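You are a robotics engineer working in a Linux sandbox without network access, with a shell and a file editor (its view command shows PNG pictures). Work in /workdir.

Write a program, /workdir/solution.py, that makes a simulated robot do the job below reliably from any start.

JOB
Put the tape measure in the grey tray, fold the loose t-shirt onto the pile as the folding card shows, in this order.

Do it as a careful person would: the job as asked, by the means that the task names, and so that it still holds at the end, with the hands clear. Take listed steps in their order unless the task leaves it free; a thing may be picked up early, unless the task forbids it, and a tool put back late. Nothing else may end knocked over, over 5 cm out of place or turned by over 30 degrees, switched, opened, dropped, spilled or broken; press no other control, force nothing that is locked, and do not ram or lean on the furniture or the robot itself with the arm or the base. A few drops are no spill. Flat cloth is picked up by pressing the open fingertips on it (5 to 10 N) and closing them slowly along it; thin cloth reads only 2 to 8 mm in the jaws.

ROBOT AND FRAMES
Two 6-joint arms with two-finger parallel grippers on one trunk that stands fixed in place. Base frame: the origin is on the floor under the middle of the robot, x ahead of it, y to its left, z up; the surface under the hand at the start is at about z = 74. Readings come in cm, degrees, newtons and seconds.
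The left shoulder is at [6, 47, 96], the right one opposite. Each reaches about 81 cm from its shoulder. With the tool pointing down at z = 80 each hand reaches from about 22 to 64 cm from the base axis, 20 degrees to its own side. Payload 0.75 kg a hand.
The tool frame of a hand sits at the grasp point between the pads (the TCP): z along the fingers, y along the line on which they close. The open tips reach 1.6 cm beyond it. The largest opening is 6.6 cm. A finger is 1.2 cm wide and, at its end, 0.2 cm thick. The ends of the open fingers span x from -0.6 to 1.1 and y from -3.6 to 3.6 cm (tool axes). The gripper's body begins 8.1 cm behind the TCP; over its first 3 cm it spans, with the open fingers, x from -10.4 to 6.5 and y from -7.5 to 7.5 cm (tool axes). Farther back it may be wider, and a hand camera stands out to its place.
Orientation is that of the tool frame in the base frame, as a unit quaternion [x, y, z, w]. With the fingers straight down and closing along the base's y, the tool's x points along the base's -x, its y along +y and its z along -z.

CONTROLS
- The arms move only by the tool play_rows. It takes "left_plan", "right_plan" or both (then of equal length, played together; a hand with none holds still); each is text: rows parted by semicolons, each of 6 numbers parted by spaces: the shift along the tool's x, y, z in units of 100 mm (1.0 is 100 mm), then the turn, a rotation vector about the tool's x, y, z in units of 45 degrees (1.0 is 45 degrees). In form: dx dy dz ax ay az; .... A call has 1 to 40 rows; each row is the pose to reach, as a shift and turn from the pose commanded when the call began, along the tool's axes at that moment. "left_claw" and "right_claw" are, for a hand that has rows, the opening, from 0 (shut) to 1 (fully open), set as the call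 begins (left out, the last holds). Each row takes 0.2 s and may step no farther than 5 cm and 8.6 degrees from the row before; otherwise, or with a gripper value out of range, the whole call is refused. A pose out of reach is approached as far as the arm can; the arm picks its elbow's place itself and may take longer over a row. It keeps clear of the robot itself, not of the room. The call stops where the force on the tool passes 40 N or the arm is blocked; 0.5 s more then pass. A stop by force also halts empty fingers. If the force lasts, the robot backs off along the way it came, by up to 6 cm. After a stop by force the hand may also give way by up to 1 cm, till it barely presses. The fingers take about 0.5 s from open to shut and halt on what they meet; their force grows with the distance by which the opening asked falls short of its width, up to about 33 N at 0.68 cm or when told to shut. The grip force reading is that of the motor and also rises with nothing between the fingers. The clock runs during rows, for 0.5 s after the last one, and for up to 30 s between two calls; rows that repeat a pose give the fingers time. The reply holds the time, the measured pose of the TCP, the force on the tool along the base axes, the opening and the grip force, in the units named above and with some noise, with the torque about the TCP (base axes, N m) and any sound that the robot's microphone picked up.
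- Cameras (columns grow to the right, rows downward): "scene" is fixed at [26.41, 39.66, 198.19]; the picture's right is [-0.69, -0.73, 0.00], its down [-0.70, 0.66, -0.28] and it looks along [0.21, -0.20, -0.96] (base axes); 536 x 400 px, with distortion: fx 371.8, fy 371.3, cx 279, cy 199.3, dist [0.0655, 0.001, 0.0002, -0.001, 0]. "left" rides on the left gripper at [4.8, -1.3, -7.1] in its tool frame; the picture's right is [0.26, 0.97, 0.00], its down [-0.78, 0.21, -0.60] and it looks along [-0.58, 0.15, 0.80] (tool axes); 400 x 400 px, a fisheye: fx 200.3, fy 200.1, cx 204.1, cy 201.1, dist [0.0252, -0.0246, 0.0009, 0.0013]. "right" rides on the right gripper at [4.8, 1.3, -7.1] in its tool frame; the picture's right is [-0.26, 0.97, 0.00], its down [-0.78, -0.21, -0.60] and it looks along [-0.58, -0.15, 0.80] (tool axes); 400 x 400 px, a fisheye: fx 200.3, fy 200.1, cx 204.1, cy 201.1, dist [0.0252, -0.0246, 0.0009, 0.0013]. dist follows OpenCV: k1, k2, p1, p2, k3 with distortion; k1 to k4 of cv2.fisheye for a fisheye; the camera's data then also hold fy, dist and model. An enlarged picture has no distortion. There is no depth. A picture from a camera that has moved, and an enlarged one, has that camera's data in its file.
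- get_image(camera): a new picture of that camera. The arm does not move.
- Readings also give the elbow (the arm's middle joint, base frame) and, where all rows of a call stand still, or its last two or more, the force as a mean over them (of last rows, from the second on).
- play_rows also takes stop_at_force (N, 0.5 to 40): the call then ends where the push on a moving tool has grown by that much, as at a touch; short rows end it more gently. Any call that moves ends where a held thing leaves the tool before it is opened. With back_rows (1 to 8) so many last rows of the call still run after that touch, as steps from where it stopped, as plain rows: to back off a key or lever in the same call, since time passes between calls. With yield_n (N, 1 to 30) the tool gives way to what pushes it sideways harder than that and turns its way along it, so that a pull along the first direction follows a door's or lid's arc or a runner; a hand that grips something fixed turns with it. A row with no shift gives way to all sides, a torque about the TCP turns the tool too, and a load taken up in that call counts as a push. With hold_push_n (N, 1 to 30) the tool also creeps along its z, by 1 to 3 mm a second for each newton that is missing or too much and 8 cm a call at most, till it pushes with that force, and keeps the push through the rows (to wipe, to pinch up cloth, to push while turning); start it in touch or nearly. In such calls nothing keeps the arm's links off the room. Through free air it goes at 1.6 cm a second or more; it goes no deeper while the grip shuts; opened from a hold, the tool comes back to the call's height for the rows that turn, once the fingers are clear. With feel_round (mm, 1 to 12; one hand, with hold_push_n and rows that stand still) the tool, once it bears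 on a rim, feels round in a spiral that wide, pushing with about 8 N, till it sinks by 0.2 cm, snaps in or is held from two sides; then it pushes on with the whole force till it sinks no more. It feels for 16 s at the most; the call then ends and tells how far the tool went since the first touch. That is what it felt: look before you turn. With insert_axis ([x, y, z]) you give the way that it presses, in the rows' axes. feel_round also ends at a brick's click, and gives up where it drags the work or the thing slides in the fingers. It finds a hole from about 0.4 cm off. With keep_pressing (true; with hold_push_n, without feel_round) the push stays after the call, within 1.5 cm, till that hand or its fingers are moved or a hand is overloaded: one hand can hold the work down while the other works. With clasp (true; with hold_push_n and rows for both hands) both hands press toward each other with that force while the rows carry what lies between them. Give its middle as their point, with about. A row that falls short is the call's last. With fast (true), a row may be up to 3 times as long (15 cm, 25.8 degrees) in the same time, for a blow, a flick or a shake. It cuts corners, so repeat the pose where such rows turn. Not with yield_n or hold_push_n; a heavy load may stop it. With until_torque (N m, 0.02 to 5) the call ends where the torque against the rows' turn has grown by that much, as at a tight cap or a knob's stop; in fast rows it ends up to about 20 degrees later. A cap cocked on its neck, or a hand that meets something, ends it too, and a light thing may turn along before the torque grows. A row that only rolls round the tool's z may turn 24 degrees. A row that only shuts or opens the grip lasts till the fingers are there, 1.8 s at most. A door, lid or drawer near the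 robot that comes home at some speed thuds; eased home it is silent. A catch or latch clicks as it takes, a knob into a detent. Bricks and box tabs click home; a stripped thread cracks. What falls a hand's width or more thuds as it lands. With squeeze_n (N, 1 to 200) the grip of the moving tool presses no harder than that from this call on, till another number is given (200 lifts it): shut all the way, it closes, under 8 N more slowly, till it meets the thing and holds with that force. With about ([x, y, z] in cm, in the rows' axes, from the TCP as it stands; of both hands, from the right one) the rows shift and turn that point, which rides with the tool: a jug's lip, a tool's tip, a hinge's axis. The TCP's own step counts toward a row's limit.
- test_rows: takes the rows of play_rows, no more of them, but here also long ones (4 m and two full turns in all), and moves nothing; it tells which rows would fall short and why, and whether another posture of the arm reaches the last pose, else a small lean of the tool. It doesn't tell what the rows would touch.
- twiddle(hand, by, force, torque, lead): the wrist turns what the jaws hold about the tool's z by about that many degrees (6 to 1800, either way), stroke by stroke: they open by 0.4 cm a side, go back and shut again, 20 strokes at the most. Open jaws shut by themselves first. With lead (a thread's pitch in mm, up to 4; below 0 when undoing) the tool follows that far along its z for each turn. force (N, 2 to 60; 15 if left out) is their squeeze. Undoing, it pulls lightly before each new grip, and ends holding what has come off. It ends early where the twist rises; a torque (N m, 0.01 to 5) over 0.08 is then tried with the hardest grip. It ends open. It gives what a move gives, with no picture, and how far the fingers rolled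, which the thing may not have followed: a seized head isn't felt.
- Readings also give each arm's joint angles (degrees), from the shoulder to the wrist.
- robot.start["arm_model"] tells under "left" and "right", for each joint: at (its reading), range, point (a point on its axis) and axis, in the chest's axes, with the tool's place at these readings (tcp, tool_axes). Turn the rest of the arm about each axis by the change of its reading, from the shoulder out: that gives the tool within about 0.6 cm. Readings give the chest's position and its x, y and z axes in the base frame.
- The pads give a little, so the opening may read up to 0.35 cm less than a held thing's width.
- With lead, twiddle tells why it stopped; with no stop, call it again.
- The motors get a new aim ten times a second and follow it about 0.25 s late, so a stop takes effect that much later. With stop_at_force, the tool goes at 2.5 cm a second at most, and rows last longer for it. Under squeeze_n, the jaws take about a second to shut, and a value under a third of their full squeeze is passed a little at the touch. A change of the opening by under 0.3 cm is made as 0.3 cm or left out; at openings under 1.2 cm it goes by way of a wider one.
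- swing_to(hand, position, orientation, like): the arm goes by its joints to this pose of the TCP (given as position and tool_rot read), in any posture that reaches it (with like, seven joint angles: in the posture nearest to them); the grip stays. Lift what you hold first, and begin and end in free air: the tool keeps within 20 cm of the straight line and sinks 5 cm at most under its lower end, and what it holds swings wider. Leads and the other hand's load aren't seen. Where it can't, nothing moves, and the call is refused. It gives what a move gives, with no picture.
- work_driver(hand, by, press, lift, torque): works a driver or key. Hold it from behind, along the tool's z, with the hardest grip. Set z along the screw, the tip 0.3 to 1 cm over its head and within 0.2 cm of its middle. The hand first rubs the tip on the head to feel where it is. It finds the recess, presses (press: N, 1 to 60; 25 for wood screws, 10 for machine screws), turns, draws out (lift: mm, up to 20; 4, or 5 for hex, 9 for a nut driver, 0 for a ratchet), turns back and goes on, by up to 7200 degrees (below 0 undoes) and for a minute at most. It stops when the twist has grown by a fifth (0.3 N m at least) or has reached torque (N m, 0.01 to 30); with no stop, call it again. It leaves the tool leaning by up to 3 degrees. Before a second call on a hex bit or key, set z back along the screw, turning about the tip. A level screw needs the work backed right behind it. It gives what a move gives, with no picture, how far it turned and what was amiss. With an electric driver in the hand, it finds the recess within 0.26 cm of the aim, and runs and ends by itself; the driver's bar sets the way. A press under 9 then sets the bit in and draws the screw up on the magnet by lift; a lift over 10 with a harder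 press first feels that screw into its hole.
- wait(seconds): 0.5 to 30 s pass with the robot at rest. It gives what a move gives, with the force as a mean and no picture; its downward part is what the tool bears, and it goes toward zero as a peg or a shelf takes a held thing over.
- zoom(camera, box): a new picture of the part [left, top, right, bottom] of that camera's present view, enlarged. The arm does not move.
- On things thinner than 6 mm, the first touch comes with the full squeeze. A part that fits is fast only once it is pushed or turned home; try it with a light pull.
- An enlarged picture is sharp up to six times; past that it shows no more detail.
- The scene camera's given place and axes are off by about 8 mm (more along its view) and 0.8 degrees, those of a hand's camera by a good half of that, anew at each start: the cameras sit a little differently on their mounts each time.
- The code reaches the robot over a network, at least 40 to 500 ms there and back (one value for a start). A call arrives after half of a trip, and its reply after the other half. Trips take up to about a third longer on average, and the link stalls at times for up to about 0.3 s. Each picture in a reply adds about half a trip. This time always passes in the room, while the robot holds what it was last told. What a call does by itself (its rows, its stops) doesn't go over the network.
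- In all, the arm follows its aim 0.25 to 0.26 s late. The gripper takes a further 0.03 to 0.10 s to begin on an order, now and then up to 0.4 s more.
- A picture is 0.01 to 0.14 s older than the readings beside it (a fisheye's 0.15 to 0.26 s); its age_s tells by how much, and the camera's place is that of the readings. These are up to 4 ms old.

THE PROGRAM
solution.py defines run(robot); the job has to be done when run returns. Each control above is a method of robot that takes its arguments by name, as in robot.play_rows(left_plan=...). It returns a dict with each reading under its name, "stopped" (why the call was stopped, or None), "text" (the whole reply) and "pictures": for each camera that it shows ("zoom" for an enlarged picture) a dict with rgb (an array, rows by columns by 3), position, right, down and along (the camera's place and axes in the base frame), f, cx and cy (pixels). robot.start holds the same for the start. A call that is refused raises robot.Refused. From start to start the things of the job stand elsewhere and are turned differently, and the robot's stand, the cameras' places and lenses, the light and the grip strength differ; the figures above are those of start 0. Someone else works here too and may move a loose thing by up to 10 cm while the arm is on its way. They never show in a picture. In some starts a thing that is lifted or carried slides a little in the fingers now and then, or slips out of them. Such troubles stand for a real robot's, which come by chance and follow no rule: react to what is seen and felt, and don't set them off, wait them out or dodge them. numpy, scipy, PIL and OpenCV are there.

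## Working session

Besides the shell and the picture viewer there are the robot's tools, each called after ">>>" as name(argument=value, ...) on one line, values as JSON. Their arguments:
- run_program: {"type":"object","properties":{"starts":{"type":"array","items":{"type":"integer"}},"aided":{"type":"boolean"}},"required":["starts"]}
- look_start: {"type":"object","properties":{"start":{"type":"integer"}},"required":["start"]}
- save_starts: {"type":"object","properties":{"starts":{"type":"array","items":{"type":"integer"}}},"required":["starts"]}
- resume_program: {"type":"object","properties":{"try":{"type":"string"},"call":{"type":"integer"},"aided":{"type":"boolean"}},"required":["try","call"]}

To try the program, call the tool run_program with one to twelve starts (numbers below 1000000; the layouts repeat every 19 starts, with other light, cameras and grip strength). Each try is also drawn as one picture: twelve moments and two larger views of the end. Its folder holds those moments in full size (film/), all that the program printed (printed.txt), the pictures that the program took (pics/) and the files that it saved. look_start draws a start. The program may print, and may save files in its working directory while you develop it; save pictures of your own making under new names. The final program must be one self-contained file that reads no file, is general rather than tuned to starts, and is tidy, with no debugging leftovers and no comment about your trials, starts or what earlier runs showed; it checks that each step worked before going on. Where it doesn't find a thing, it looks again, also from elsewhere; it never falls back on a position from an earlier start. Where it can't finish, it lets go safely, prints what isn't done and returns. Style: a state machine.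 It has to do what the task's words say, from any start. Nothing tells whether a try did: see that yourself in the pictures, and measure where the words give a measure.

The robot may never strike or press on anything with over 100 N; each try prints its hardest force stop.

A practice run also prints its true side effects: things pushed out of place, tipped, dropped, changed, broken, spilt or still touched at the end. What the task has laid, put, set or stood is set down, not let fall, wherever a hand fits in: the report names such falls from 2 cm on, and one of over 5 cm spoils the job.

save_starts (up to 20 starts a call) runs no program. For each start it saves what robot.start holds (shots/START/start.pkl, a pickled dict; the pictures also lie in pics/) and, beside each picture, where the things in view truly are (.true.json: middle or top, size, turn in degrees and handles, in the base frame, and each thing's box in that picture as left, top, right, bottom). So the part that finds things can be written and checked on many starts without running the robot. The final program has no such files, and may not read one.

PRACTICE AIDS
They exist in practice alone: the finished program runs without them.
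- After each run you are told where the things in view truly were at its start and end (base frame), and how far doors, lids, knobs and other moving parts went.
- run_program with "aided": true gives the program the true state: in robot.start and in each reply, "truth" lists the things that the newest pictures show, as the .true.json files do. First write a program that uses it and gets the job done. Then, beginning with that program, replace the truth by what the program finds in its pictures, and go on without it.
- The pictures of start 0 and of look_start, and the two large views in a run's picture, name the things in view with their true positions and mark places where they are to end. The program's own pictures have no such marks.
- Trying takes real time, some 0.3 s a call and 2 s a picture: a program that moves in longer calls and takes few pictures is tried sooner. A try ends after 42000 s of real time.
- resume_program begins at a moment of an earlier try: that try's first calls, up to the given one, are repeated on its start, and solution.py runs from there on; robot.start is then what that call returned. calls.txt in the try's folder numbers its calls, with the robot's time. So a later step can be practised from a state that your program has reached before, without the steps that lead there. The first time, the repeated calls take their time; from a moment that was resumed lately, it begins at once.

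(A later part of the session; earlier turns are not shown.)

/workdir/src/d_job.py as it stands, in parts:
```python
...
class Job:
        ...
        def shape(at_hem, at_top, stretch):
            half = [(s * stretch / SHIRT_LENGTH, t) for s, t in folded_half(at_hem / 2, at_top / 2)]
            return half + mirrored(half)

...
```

>>> run_program(starts=[31,32,33,34,35,36,37,38,39,40,41,42], aided=true)

```text
start 31: the program ran to its end; ended at 286 s after 201 calls; force stops 1, the hardest at 40 N; side effects: none; picture: runs/016_start31/film.png
truly, at the start (base frame, cm): tape measure middle [34.1, -13.6, 74.9], turned -41.0 degrees; works tray top [44.3, -25.5, 74.4], turned -70.0 degrees; blue t-shirt middle [49.1, 9.0, 74.2], its own corners (two of the hem, then the upper outer ends) [[24.3, 23.2, 74.2], [27.8, -9.9, 74.2], [63.2, -14.9, 74.3], [57.9, 35.3, 74.3]], the middle of its top edge [69.3, 11.2, 74.2], 100% lying open; grey tray middle [44.3, -25.5, 75.0], turned -70.0 degrees
truly, at the end (base frame, cm): tape measure middle [44.4, -28.9, 75.3], turned 34.0 degrees; blue t-shirt middle [43.9, 47.2, 80.3], its own corners (two of the hem, then the upper outer ends) [[54.7, 50.1, 79.4], [48.7, 42.9, 79.0], [43.6, 52.6, 81.0], [48.8, 41.9, 80.1]], the middle of its top edge [45.5, 37.7, 79.8], 27% lying open; folded blue t-shirt middle [46.9, 47.7, 77.1], turned -106.0 degrees; folded blue t-shirt middle [47.0, 46.3, 75.0], turned -105.0 degrees; grey tray middle [44.3, -28.8, 75.0], turned -66.0 degrees

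start 32: the program ran to its end; ended at 230 s after 147 calls; force stops 0; side effects: none; picture: runs/016_start32/film.png
truly, at the start (base frame, cm): tape measure middle [28.7, -18.5, 74.9], turned -78.0 degrees; works tray top [48.2, -28.9, 74.4], turned -59.0 degrees; blue t-shirt middle [49.1, 9.0, 74.2], its own corners (two of the hem, then the upper outer ends) [[24.3, 23.2, 74.2], [27.8, -9.9, 74.2], [63.2, -14.9, 74.3], [57.9, 35.3, 74.3]], the middle of its top edge [69.3, 11.2, 74.2], 100% lying open; grey tray middle [48.2, -28.9, 75.0], turned -59.0 degrees
truly, at the end (base frame, cm): tape measure middle [48.3, -28.8, 75.3], turned -15.0 degrees; works tray top [48.2, -28.9, 74.4], turned -59.0 degrees; blue t-shirt middle [42.1, 47.6, 80.5], its own corners (two of the hem, then the upper outer ends) [[48.6, 47.2, 79.6], [50.3, 41.7, 79.6], [44.4, 50.3, 79.7], [41.5, 50.6, 83.7]], the middle of its top edge [46.4, 54.9, 81.3], 23% lying open; folded blue t-shirt middle [45.0, 47.4, 77.1], turned -86.0 degrees; folded blue t-shirt middle [45.3, 47.4, 75.0], turned -86.0 degrees; grey tray middle [48.2, -28.9, 75.0], turned -59.0 degrees

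start 33: the program ran to its end; ended at 212 s after 155 calls; force stops 1, the hardest at 40 N; side effects: none; picture: runs/016_start33/film.png
truly, at the start (base frame, cm): tape measure middle [30.6, -15.7, 74.9], turned -79.0 degrees; works tray top [43.6, -26.7, 74.4], turned -72.0 degrees; blue t-shirt middle [49.1, 9.0, 74.2], its own corners (two of the hem, then the upper outer ends) [[24.3, 23.2, 74.2], [27.8, -9.9, 74.2], [63.2, -14.9, 74.3], [57.9, 35.3, 74.3]], the middle of its top edge [69.3, 11.2, 74.2], 100% lying open; grey tray middle [43.6, -26.7, 75.0], turned -72.0 degrees
truly, at the end (base frame, cm): tape measure middle [43.7, -26.7, 75.3], turned -19.0 degrees; works tray top [43.6, -26.7, 74.4], turned -72.0 degrees; blue t-shirt middle [35.5, 50.4, 80.3], its own corners (two of the hem, then the upper outer ends) [[37.7, 57.3, 79.2], [41.6, 39.9, 78.7], [38.3, 53.7, 79.9], [36.0, 51.8, 83.4]], the middle of its top edge [42.5, 55.5, 80.9], 27% lying open; grey tray middle [43.6, -26.7, 75.0], turned -72.0 degrees; folded blue t-shirt middle [39.2, 47.9, 77.1], turned -100.0 degrees; folded blue t-shirt middle [39.7, 46.8, 75.0], turned -98.0 degrees

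start 34: the program ran to its end; ended at 135 s after 90 calls; force stops 0; side effects: works tee is still touched; picture: runs/016_start34/film.png
truly, at the start (base frame, cm): tape measure middle [29.8, -14.2, 74.9], turned -65.0 degrees; works tray top [42.2, -30.0, 74.4], turned -126.0 degrees; blue t-shirt middle [49.1, 9.0, 74.2], its own corners (two of the hem, then the upper outer ends) [[24.3, 23.2, 74.2], [27.8, -9.9, 74.2], [63.2, -14.9, 74.3], [57.9, 35.3, 74.3]], the middle of its top edge [69.3, 11.2, 74.2], 100% lying open; grey tray middle [42.2, -30.0, 75.0], turned -126.0 degrees
truly, at the end (base frame, cm): tape measure middle [42.6, -30.1, 75.3], turned -48.0 degrees; works tray top [42.2, -30.0, 74.4], turned -126.0 degrees; blue t-shirt middle [42.9, -2.9, 74.8], its own corners (two of the hem, then the upper outer ends) [[64.0, -2.9, 75.7], [63.7, -7.5, 76.4], [39.7, 3.4, 76.4], [30.4, -8.6, 75.6]], the middle of its top edge [22.9, -4.0, 74.2], 45% lying open; grey tray middle [42.2, -30.0, 75.0], turned -126.0 degrees; folded blue t-shirt middle [50.3, 47.0, 77.1], turned -81.0 degrees

start 35: the program ran to its end; ended at 233 s after 147 calls; force stops 0; side effects: none; picture: runs/016_start35/film.png
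truly, at the start (base frame, cm): tape measure middle [34.4, -14.0, 74.9], turned -44.0 degrees; works tray top [33.7, -26.7, 74.4], turned -79.0 degrees; blue t-shirt middle [49.1, 9.0, 74.2], its own corners (two of the hem, then the upper outer ends) [[24.3, 23.2, 74.2], [27.8, -9.9, 74.2], [63.2, -14.9, 74.3], [57.9, 35.3, 74.3]], the middle of its top edge [69.3, 11.2, 74.2], 100% lying open; grey tray middle [33.7, -26.7, 75.0], turned -79.0 degrees
truly, at the end (base frame, cm): tape measure middle [33.6, -26.6, 75.3], turned -124.0 degrees; works tray top [33.7, -26.7, 74.4], turned -79.0 degrees; blue t-shirt middle [44.3, 48.4, 80.1], its own corners (two of the hem, then the upper outer ends) [[53.1, 57.0, 79.8], [54.2, 49.8, 79.2], [40.5, 52.7, 80.3], [49.9, 46.5, 80.2]], the middle of its top edge [51.0, 43.6, 81.4], 27% lying open; folded blue t-shirt middle [46.3, 49.7, 77.1], turned -72.0 degrees; folded blue t-shirt middle [46.4, 49.5, 75.0], turned -72.0 degrees

start 36: the program ran to its end; ended at 209 s after 149 calls; force stops 0; side effects: none; picture: runs/016_start36/film.png
truly, at the start (base frame, cm): tape measure middle [31.1, -20.7, 74.9], turned -89.0 degrees; works tray top [42.4, -27.5, 74.4], turned -63.0 degrees; blue t-shirt middle [49.1, 9.0, 74.2], its own corners (two of the hem, then the upper outer ends) [[24.3, 23.2, 74.2], [27.8, -9.9, 74.2], [63.2, -14.9, 74.3], [57.9, 35.3, 74.3]], the middle of its top edge [69.3, 11.2, 74.2], 100% lying open; grey tray middle [42.4, -27.5, 75.0], turned -63.0 degrees
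truly, at the end (base frame, cm): tape measure middle [42.9, -27.8, 75.3], turned -32.0 degrees; blue t-shirt middle [39.2, 49.3, 79.7], its own corners (two of the hem, then the upper outer ends) [[45.3, 54.5, 79.4], [46.5, 45.2, 79.9], [39.1, 51.2, 78.6], [42.1, 44.7, 79.8]], the middle of its top edge [48.7, 50.1, 79.1], 26% lying open; folded blue t-shirt middle [41.2, 48.7, 77.1], turned -83.0 degrees; folded blue t-shirt middle [41.4, 48.9, 75.0], turned -83.0 degrees; grey tray middle [42.4, -27.5, 75.0], turned -63.0 degrees

start 37: the program ran to its end; ended at 246 s after 185 calls; force stops 0; side effects: none; picture: runs/016_start37/film.png
truly, at the start (base frame, cm): tape measure middle [31.7, -23.5, 74.9], turned -62.0 degrees; works tray top [48.3, -25.2, 74.4], turned -83.0 degrees; blue t-shirt middle [49.1, 9.1, 74.2], its own corners (two of the hem, then the upper outer ends) [[24.3, 23.2, 74.2], [27.8, -9.9, 74.2], [63.2, -14.8, 74.3], [57.9, 35.4, 74.3]], the middle of its top edge [69.3, 11.2, 74.2], 100% lying open; grey tray middle [48.3, -25.2, 75.0], turned -83.0 degrees
truly, at the end (base frame, cm): tape measure middle [48.6, -24.9, 75.3], turned -49.0 degrees; works tray top [48.3, -25.2, 74.4], turned -83.0 degrees; blue t-shirt middle [46.7, 44.9, 79.3], its own corners (two of the hem, then the upper outer ends) [[57.5, 47.5, 78.7], [58.0, 35.5, 75.2], [41.3, 48.0, 78.7], [46.4, 43.6, 80.5]], the middle of its top edge [57.1, 47.3, 80.1], 28% lying open; folded blue t-shirt middle [49.2, 48.9, 77.1], turned -90.0 degrees; folded blue t-shirt middle [48.9, 48.3, 75.0], turned -92.0 degrees; grey tray middle [48.3, -25.2, 75.0], turned -83.0 degrees

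start 38: the program ran to its end; ended at 263 s after 167 calls; force stops 1, the hardest at 50 N; side effects: none; picture: runs/016_start38/film.png
truly, at the start (base frame, cm): tape measure middle [29.2, -17.6, 74.9], turned -51.0 degrees; works tray top [40.9, -30.4, 74.4], turned -58.0 degrees; blue t-shirt middle [49.1, 9.0, 74.2], its own corners (two of the hem, then the upper outer ends) [[24.3, 23.2, 74.2], [27.8, -9.9, 74.2], [63.2, -14.9, 74.3], [57.9, 35.3, 74.3]], the middle of its top edge [69.3, 11.2, 74.2], 100% lying open; grey tray middle [40.9, -30.4, 75.0], turned -58.0 degrees
truly, at the end (base frame, cm): tape measure middle [40.7, -30.7, 75.3], turned 30.0 degrees; works tray top [40.9, -30.4, 74.4], turned -58.0 degrees; blue t-shirt middle [42.3, 47.2, 79.6], its own corners (two of the hem, then the upper outer ends) [[51.0, 50.6, 79.9], [48.9, 38.3, 79.5], [44.6, 52.1, 79.1], [46.0, 41.6, 79.9]], the middle of its top edge [51.4, 46.5, 79.2], 27% lying open; grey tray middle [40.9, -30.4, 75.0], turned -58.0 degrees; folded blue t-shirt middle [44.3, 46.0, 77.1], turned -88.0 degrees; folded blue t-shirt middle [44.5, 45.9, 75.0], turned -88.0 degrees

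start 39: the program ran to its end; ended at 241 s after 147 calls; force stops 0; side effects: none; picture: runs/016_start39/film.png
truly, at the start (base frame, cm): tape measure middle [36.0, -22.0, 74.9], turned -80.0 degrees; works tray top [45.8, -24.9, 74.4], turned -93.0 degrees; blue t-shirt middle [49.1, 9.0, 74.2], its own corners (two of the hem, then the upper outer ends) [[24.3, 23.2, 74.2], [27.8, -9.9, 74.2], [63.2, -14.9, 74.3], [57.9, 35.3, 74.3]], the middle of its top edge [69.3, 11.2, 74.2], 100% lying open; grey tray middle [45.8, -24.9, 75.0], turned -93.0 degrees
truly, at the end (base frame, cm): tape measure middle [45.9, -24.9, 75.3], turned -64.0 degrees; works tray top [45.8, -24.9, 74.4], turned -93.0 degrees; blue t-shirt middle [40.0, 46.6, 79.6], its own corners (two of the hem, then the upper outer ends) [[48.2, 51.8, 79.2], [48.5, 41.6, 78.9], [37.9, 45.0, 78.9], [44.8, 42.8, 81.1]], the middle of its top edge [50.5, 47.6, 79.8], 28% lying open; grey tray middle [45.8, -24.9, 75.0], turned -93.0 degrees; folded blue t-shirt middle [41.7, 47.1, 77.1], turned -81.0 degrees; folded blue t-shirt middle [42.3, 47.4, 75.0], turned -81.0 degrees

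start 40: the program ran to its end; ended at 94 s after 56 calls; force stops 1, the hardest at 40 N; side effects: none; picture: runs/016_start40/film.png
truly, at the start (base frame, cm): tape measure middle [35.6, -25.0, 74.9], turned -83.0 degrees; works tray top [47.1, -25.8, 74.4], turned -68.0 degrees; blue t-shirt middle [49.1, 9.0, 74.2], its own corners (two of the hem, then the upper outer ends) [[24.3, 23.2, 74.2], [27.8, -9.9, 74.2], [63.2, -14.9, 74.3], [57.9, 35.3, 74.3]], the middle of its top edge [69.3, 11.2, 74.2], 100% lying open; grey tray middle [47.1, -25.8, 75.0], turned -68.0 degrees
truly, at the end (base frame, cm): tape measure middle [47.4, -25.7, 75.3], turned -56.0 degrees; works tray top [47.1, -25.8, 74.4], turned -68.0 degrees; blue t-shirt middle [44.0, 23.3, 75.4], its own corners (two of the hem, then the upper outer ends) [[27.1, 28.3, 75.2], [37.8, 16.2, 74.2], [37.7, 35.0, 75.3], [49.2, 24.6, 76.0]], the middle of its top edge [56.6, 30.6, 74.2], 40% lying open; folded blue t-shirt middle [39.8, 45.4, 77.1], turned -93.0 degrees; folded blue t-shirt middle [39.7, 45.4, 75.0], turned -96.0 degrees; grey tray middle [47.1, -25.8, 75.0], turned -68.0 degrees

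start 41: the program ran to its end; ended at 196 s after 110 calls; force stops 0; side effects: works pile was pushed out of place; picture: runs/016_start41/film.png
truly, at the start (base frame, cm): tape measure middle [30.3, -22.2, 74.9], turned -56.0 degrees; works tray top [49.6, -28.9, 74.4], turned -79.0 degrees; blue t-shirt middle [49.1, 9.0, 74.2], its own corners (two of the hem, then the upper outer ends) [[24.3, 23.2, 74.2], [27.8, -9.9, 74.2], [63.2, -14.9, 74.3], [57.9, 35.3, 74.3]], the middle of its top edge [69.3, 11.2, 74.2], 100% lying open; grey tray middle [49.6, -28.9, 75.0], turned -79.0 degrees
truly, at the end (base frame, cm): tape measure middle [49.9, -29.3, 75.3], turned -25.0 degrees; works tray top [49.6, -28.9, 74.4], turned -79.0 degrees; blue t-shirt middle [33.8, -2.8, 75.5], its own corners (two of the hem, then the upper outer ends) [[25.8, 1.8, 74.9], [26.2, -9.1, 76.0], [31.2, 4.8, 75.6], [29.5, -9.9, 74.7]], the middle of its top edge [22.8, -4.4, 74.2], 25% lying open; grey tray middle [49.6, -28.9, 75.0], turned -79.0 degrees

start 42: the program ran to its end; ended at 244 s after 176 calls; force stops 1, the hardest at 40 N; side effects: none; picture: runs/016_start42/film.png
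truly, at the start (base frame, cm): tape measure middle [36.2, -20.1, 74.9], turned -60.0 degrees; works tray top [47.7, -25.5, 74.4], turned -70.0 degrees; blue t-shirt middle [49.1, 9.1, 74.2], its own corners (two of the hem, then the upper outer ends) [[24.3, 23.2, 74.2], [27.8, -9.9, 74.2], [63.2, -14.8, 74.3], [57.9, 35.4, 74.3]], the middle of its top edge [69.3, 11.2, 74.2], 100% lying open; grey tray middle [47.7, -25.5, 75.0], turned -70.0 degrees
truly, at the end (base frame, cm): tape measure middle [47.9, -25.6, 75.3], turned -14.0 degrees; works tray top [47.7, -25.5, 74.4], turned -70.0 degrees; blue t-shirt middle [38.1, 52.0, 79.7], its own corners (two of the hem, then the upper outer ends) [[48.8, 57.5, 78.5], [52.7, 43.3, 79.4], [36.1, 51.5, 78.7], [36.6, 49.0, 81.8]], the middle of its top edge [41.5, 59.8, 80.1], 30% lying open; folded blue t-shirt middle [43.4, 50.0, 77.1], turned -78.0 degrees; folded blue t-shirt middle [43.6, 50.2, 75.0], turned -78.0 degrees
```

```bash
cd /workdir; C=6 python3 dev/top.py 016 return_pile:-1 26 66 28 68 81 7.5; cp /tmp/m.png /tmp/m1.png; C=6 python3 dev/top.py 016 fold_near_side:0 28 72 -24 36 75 5; cp /tmp/m.png /tmp/m2.png;  C=6 python3 dev/top.py 016 swing_strip:0 36 72 -24 36 75 5; python3 -c "
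import cv2,numpy as np
a=[cv2.imread(f'/tmp/{n}.png') for n in('m2','m','m1')]; w=max(x.shape[1] for x in a)
cv2.imwrite('/tmp/m.png',np.vstack([np.pad(x,((0,4),(0,w-x.shape[1]),(0,0))) for x in a]))"
```

```text
(no output)
```

View /tmp/m.png

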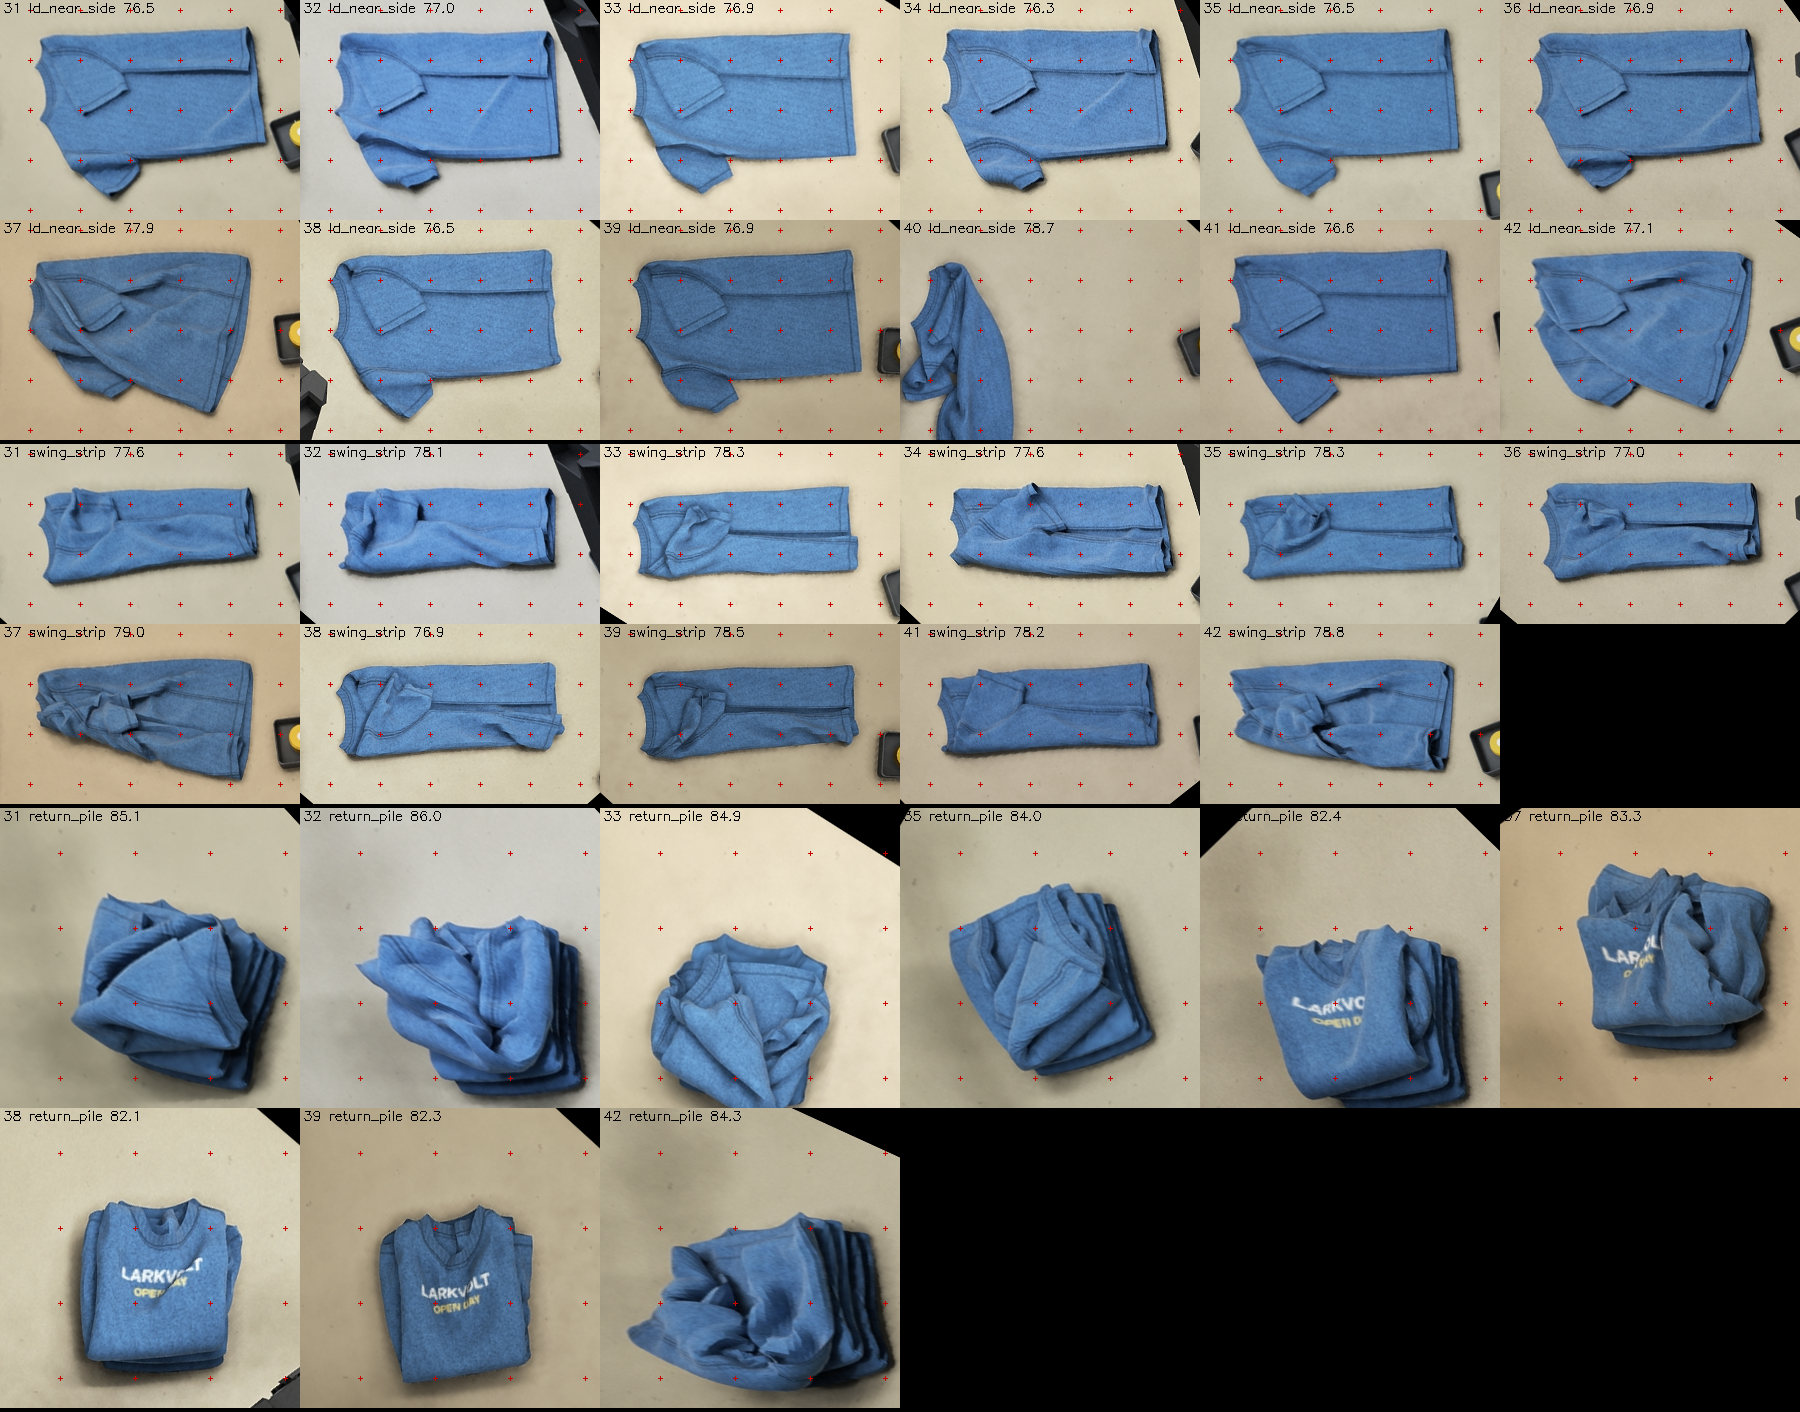

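```bash
cd /workdir; ls; ls runs | tail -15; cat src/a_base.py src/b_arms.py
```

```text
dev
pics
runs
shots
solution.py
src
start0
013_start42
014_start31
015_start31
016_start31
016_start32
016_start33
016_start34
016_start35
016_start36
016_start37
016_start38
016_start39
016_start40
016_start41
016_start42
"""Put the tape measure in the tray, then fold the loose t-shirt onto the pile.

The shirt is folded as the card shows: face down, sides and sleeves in, hem up
to the collar, turned over onto the pile. The last step takes both hands, so the
pile is slid to where both reach it and is put back in its place afterwards.

Lengths are in cm and angles in degrees, in the robot's base frame.
"""
import cv2
import numpy as np
from scipy import ndimage
from scipy.optimize import least_squares
from scipy.spatial.transform import Rotation

HANDS = ("left", "right")
SIDE = {"left": 1, "right": -1}
UP = np.array([0.0, 0.0, 1.0])
TABLE = 74.0
FLAT_CLOTH = TABLE + 0.3

# The arms: link lengths, the fingertips in the tool frame, the largest opening.
UPPER_ARM, ELBOW_OFFSET = np.hypot(30, 6), np.degrees(np.arctan2(6, 30))
FOREARM, HAND = 30.0, 20.0
TIP = np.array([0.0, 0.0, 1.6])
OPEN = 6.6
ROLL_RANGE = 167

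# The things. The shirt's half outline runs from the hem's corner to the neck,
# as (distance from the hem, distance from the middle line).
TAPE_WIDTH, TAPE_HEIGHT = 5.0, 1.8
TRAY_SIZE, TRAY_HEIGHT, TRAY_FLOOR = (11.0, 9.0), 2.0, 0.4
PILE_LENGTH, PILE_WIDTH, PILE_HEIGHT = 22.9, 18.9, 4.2
PILE_OFFSET, PILE_DRAG = 1.2, 9.0  # its middle lies so far toward the collar; it bears at about this radius
HEM_CORNER, CUFF_TOP, SHOULDER = (0.0, 16.65), (34.2, 25.5), (41.2, 14.4)
COLLAR = [(44.0, 6.6), (45.3, 5.4), (43.9, 2.8), (43.5, 0.0)]
SHIRT_HALF = [HEM_CORNER, (26.4, 16.6), (24.9, 20.3), CUFF_TOP, SHOULDER] + COLLAR
SHIRT_LENGTH = 43.5


class GiveUp(Exception):
    """The job cannot be carried on."""


# ---------------------------------------------------------------- geometry

def vec(*numbers):
    return np.array(numbers, float)


def at(point, z):
    return vec(point[0], point[1], z)


def toward(heading):
    return vec(np.cos(np.radians(heading)), np.sin(np.radians(heading)), 0)


def heading_of(direction):
    return np.degrees(np.arctan2(direction[1], direction[0]))


def wrap(angle):
    return (angle + 180) % 360 - 180


def turn(axis, angle):
    return Rotation.from_euler(axis, angle, degrees=True)


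def pointing(heading, slope=0, roll=0):
    """Tool rotation: fingers tipped from straight down toward heading, then rolled."""
    return turn("z", heading) * turn("y", 180 - slope) * turn("z", roll)


class Frame:
    """A place and heading on the table; s runs along the heading, t to its left."""

    def __init__(self, origin, heading):
        self.origin = at(origin, TABLE)
        self.heading = heading
        self.axes = np.array([toward(heading), toward(heading + 90)])

    def point(self, s, t, height=0.0):
        return self.origin + vec(s, t) @ self.axes + UP * height

    def polygon(self, corners):
        return (self.origin + np.asarray(corners) @ self.axes)[:, :2]

    def local(self, points):
        return (np.asarray(points)[..., :2] - self.origin[:2]) @ self.axes[:, :2].T


def mirrored(half):
    return [(s, -t) for s, t in half[::-1]]


def shoulder_line(t):
    """Distance from the hem to the shirt's top edge, t from the middle line."""
    return np.interp(abs(t), [COLLAR[0][1], SHOULDER[1], CUFF_TOP[1]],
                     [COLLAR[0][0], SHOULDER[0], CUFF_TOP[0]])


def folded_half(at_hem, at_top):
    """Half outline of the shirt with that side folded in."""
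    return [(0.0, at_hem), (shoulder_line(at_top), at_top)] + COLLAR


def folded_shirt(length, width):
    """Outline of a fully folded shirt about its middle; length is from the fold to the neck."""
    half = [(-length / 2, width / 2 - 1.2), (1.2 - length / 2, width / 2), (length / 2 - 1.2, width / 2)]
    half += [(s - SHIRT_LENGTH + length / 2, t) for s, t in COLLAR]
    return half + mirrored(half)


def rectangle(length, width, chamfer=1.0):
    s, t = length / 2, width / 2
    half = [(-s, t - chamfer), (chamfer - s, t), (s - chamfer, t), (s, t - chamfer)]
    return half + mirrored(half)


def distance_to_outline(points, polygon):
    sides = np.roll(polygon, -1, 0) - polygon
    offsets = points[:, None] - polygon
    share = np.clip((offsets * sides).sum(2) / ((sides ** 2).sum(1) + 1e-9), 0, 1)
    return np.linalg.norm(offsets - share[..., None] * sides, axis=2).min(1)


def fit_outline(points, shape, frame, sizes=()):
    """Fit shape(*sizes), lying in a frame, to edge points: frame, sizes, misfit."""
    def errors(x):
        return distance_to_outline(points, Frame(x[:2], x[2]).polygon(shape(*x[3:])))

    x = np.r_[frame.origin[:2], frame.heading, sizes]
    for scale in (1.5, 0.4):
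        x = least_squares(errors, x, loss="cauchy", f_scale=scale, max_nfev=60).x
    return Frame(x[:2], x[2]), x[3:], np.percentile(errors(x), 90)


# -------------------------------------------------------------------- arms

class Arms:
    """Moves the hands. A pose is the true (fingertip position, tool rotation).

    The motors' readings are a little off; joint_error and offset are what has to
    be added to the read joint angles and to the fingertips that follow from them.
    """

    def __init__(self, robot):
        self.robot = robot
        self.state = robot.start
        chest = np.array(robot.start["chest position"], float)
        self.shoulder = {h: chest + robot.start["arm_model"][h]["point"][1] for h in HANDS}
        self.joint_error = {h: np.zeros(6) for h in HANDS}
        self.offset = {h: np.zeros(3) for h in HANDS}

    def call(self, name, **arguments):
        reply = getattr(self.robot, name)(**arguments)
        if "left_position" in reply:
            self.state = reply
        return reply

    def reading(self, hand):
        """The read pose, and the read joint angles with the same signs for both arms."""
        tool = Rotation.from_quat(self.state[hand + "_tool_rot"])
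        q, sign = self.state[hand + "_joint angles"], -SIDE[hand]
        return (self.state[hand + "_position"] + tool.apply(TIP), tool,
                vec(sign * q[0], q[1], q[3], sign * q[4], q[5], sign * q[6]))

    def error(self, hand, q):
        """The shift and rotation from the read pose to the true one, at read angles q."""
        read_points, read_tool = self.links(hand, q)
        points, tool = self.links(hand, q + self.joint_error[hand])
        return points[3] - read_points[3] + self.offset[hand], tool * read_tool.inv()

    def pose(self, hand):
        tip, tool, q = self.reading(hand)
        shift, rotation = self.error(hand, q)
        return tip + shift, rotation * tool

    def as_read(self, hand, tip, tool):
        shift, rotation = self.error(hand, self.angles(hand, tip, tool) - self.joint_error[hand])
        return tip - shift, rotation.inv() * tool

    def tip(self, hand):
        return self.pose(hand)[0]

    def rotation(self, hand):
        return self.pose(hand)[1]

    def joints(self, hand):
        return self.reading(hand)[2] + self.joint_error[hand]

    def opening(self, hand):
        return self.state[hand + "_gripper_width"]

    def links(self, hand, q):
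        """Shoulder, elbow, wrist and fingertips at joint angles q, and the tool rotation."""
        waist = turn("z", q[0])
        forearm = waist * turn("y", q[1] + q[2])
        tool = forearm * turn("ZYZ", q[3:])
        shoulder = self.shoulder[hand]
        elbow = shoulder + (waist * turn("y", q[1] + ELBOW_OFFSET)).apply(UP * UPPER_ARM)
        wrist = elbow + forearm.apply(UP * FOREARM)
        return np.array([shoulder, elbow, wrist, wrist + tool.apply(UP * HAND + TIP)]), tool

    def angles(self, hand, tip, tool):
        """The waist, shoulder, elbow and three wrist angles for a pose."""
        wrist = tip - tool.apply(UP * HAND + TIP) - self.shoulder[hand]
        span = np.clip(np.linalg.norm(wrist), 1, UPPER_ARM + FOREARM - 0.01)
        bend = np.degrees(np.arccos((span ** 2 - UPPER_ARM ** 2 - FOREARM ** 2) / (2 * UPPER_ARM * FOREARM)))
        rise = np.arccos((UPPER_ARM ** 2 + span ** 2 - FOREARM ** 2) / (2 * UPPER_ARM * span))
        upper = np.degrees(np.arctan2(np.hypot(*wrist[:2]), wrist[2]) - rise)
        forearm = turn("z", heading_of(wrist)) * turn("y", upper + bend)
        return np.r_[heading_of(wrist), upper - ELBOW_OFFSET, bend + ELBOW_OFFSET,
                     (forearm.inv() * tool).as_euler("ZYZ", degrees=True)]

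    def within_reach(self, hand, tip, tool):
        q = self.angles(hand, tip, tool)
        return q[1] < 67.5 and 38 < q[2] < 175 and q[4] < 123.5

    def reaching(self, hand, tip, tool, axis=None):
        """The pose, with the tool leant outward (about axis, if given) as far as it must."""
        fingers, outward = tool.apply(UP), tip - self.shoulder[hand]
        if axis is None:
            axis = np.cross(fingers, outward)
        axis = axis / np.linalg.norm(axis) * np.sign(np.cross(axis, fingers) @ outward)
        for angle in range(90):
            leant = Rotation.from_rotvec(axis * angle, degrees=True) * tool
            if self.within_reach(hand, tip, leant):
                return tip, leant
        raise GiveUp(f"the {hand} hand cannot reach {np.round(tip)}")

    def level(self, hand, tip, closing, tilt=0, roll=90):
        """A pose closing along that heading, with the rear fingertip lower only by tilt."""
        tool = pointing(closing, tilt, roll)
        return self.reaching(hand, tip, tool, tool.apply([0, 1, 0]))

    def first_roll(self, hand, tip, heading, slope, sense):
        """The roll, fingers one above the other, that leaves room for half a turn in that sense."""
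        angle = self.angles(hand, *self.reaching(hand, tip, pointing(heading, slope, 90)))[5]
        return 90 if -ROLL_RANGE < sense * angle <= 180 - ROLL_RANGE else -90

    def rolled(self, hand, stations):
        """Poses for stations (tip, heading, slope, roll), rolled only as far as the wrist goes."""
        q, poses = self.joints(hand), []
        angle, last = q[5], q[5] + (180 if q[4] < 0 else 0)
        for tip, *direction in stations:
            tip, tool = self.reaching(hand, tip, pointing(*direction))
            solved = self.angles(hand, tip, tool)[5]
            angle, last = angle + wrap(solved - last), solved
            poses.append((tip, tool * turn("z", np.clip(angle, -ROLL_RANGE, ROLL_RANGE) - angle)))
        return poses

    def play(self, ways, step=4.0, swing=8.4, opening=None, **options):
        """Take the hands through their lists of poses, together and in straight lines."""
        rows = {h: [self.as_read(h, *self.pose(h))] for h in ways}
        for goals in zip(*([self.as_read(h, *pose) for pose in way] for h, way in ways.items())):
            legs = {h: (rows[h][-1], tip, (rows[h][-1][1].inv() * tool).as_rotvec())
                    for h, (tip, tool) in zip(ways, goals)}
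            count = int(max(max(np.linalg.norm(tip - begin[0]) / step,
                                np.degrees(np.linalg.norm(rotvec)) / swing)
                            for begin, tip, rotvec in legs.values())) + 1
            for h, ((tip0, tool0), tip, rotvec) in legs.items():
                rows[h] += [(tip0 + (tip - tip0) * u, tool0 * Rotation.from_rotvec(rotvec * u))
                            for u in np.arange(1, count + 1) / count]
        if opening is not None:
            options.update({h + "_claw": width / OPEN for h, width in zip(ways, np.resize(opening, 2).tolist())})
        for first in range(0, len(next(iter(rows.values()))) - 1, 40):
            plans = {h + "_plan": "; ".join(self.row(r[first], pose) for pose in r[first + 1:first + 41])
                     for h, r in rows.items()}
            if self.call("play_rows", **plans, **options)["stopped"]:
                return False
        return True

    @staticmethod
    def row(start, pose):
        (tip0, tool0), (tip, tool) = start, pose
        shift = tool0.inv().apply(tip - tool.apply(TIP) - tip0 + tool0.apply(TIP)) / 10
        rotation = (tool0.inv() * tool).as_rotvec(degrees=True) / 45
        return " ".join(f"{x:.4f}" for x in (*shift, *rotation))

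    def move(self, ways, **options):
        """As play, but leaning the tools where a pose is out of reach."""
        return self.play({h: [self.reaching(h, *pose) for pose in way] for h, way in ways.items()},
                         **options)

    def shift(self, shifts, **options):
        return self.move({h: [(self.tip(h) + d, self.rotation(h))] for h, d in shifts.items()},
                         **options)

    def stay(self, hands, rows=1, **options):
        return self.play({h: [self.pose(h)] * rows for h in hands}, **options)

    def downward(self, hands):
        """Straight down in the tools' axes, for pressing on the table."""
        return [float(x) for x in np.mean([self.rotation(h).inv().apply(-UP) for h in hands], 0)]

    def travel(self, goals, **options):
        """Go through free air by the joints, so that no wrist winds up on the way."""
        goals = {h: self.reaching(h, *pose) for h, pose in goals.items()}
        first = {h: self.joints(h) for h in goals}
        last = {h: self.angles(h, *pose) for h, pose in goals.items()}
        count = 2 + int(max(np.max(abs(last[h] - first[h]) / [10, 10, 12, 16, 14, 16]) for h in goals))
        ways = {h: [] for h in goals}
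        for h in goals:
            for u in np.arange(1, count + 1) / count:
                points, tool = self.links(h, first[h] + (last[h] - first[h]) * u)
                floor = self.tip(h)[2] * (1 - u) + goals[h][0][2] * u
                ways[h].append((at(points[3], max(points[3][2], floor)), tool))
        self.play(ways, step=14, swing=25, fast=True, **options)
        for h, (tip, tool) in goals.items():
            if abs(self.joints(h) - last[h]).max() > 25:
                self.swing(h, tip + UP * 4, tool, last[h])

    def swing(self, hand, tip, tool, q):
        sign = -SIDE[hand]
        like = sign * q[0], q[1], 0, q[2], sign * q[3], q[4], sign * q[5]
        tip, tool = self.as_read(hand, tip, tool)
        self.call("swing_to", hand=hand, like=[float(x) for x in like],
                  position=(tip - tool.apply(TIP)).tolist(), orientation=tool.as_quat().tolist())

    def sight_gap(self, hand, q, eye, points):
        """By how much the lines of sight from eye to points miss the arm at angles q."""
        shoulder, elbow, wrist, tip = self.links(hand, q)[0]
        centres = np.vstack([np.linspace(shoulder, elbow, 6), np.linspace(elbow, wrist, 6),
                             np.linspace(wrist, tip, 6)[1:4]])
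        radii = np.r_[[6.0] * 12, 7.0, 9.0, 8.5]
        rays = (points - eye) / np.linalg.norm(points - eye, axis=1)[:, None]
        gaps = np.linalg.norm(np.cross(rays[:, None], centres - eye), axis=2) - radii
        return gaps.min(1)
```

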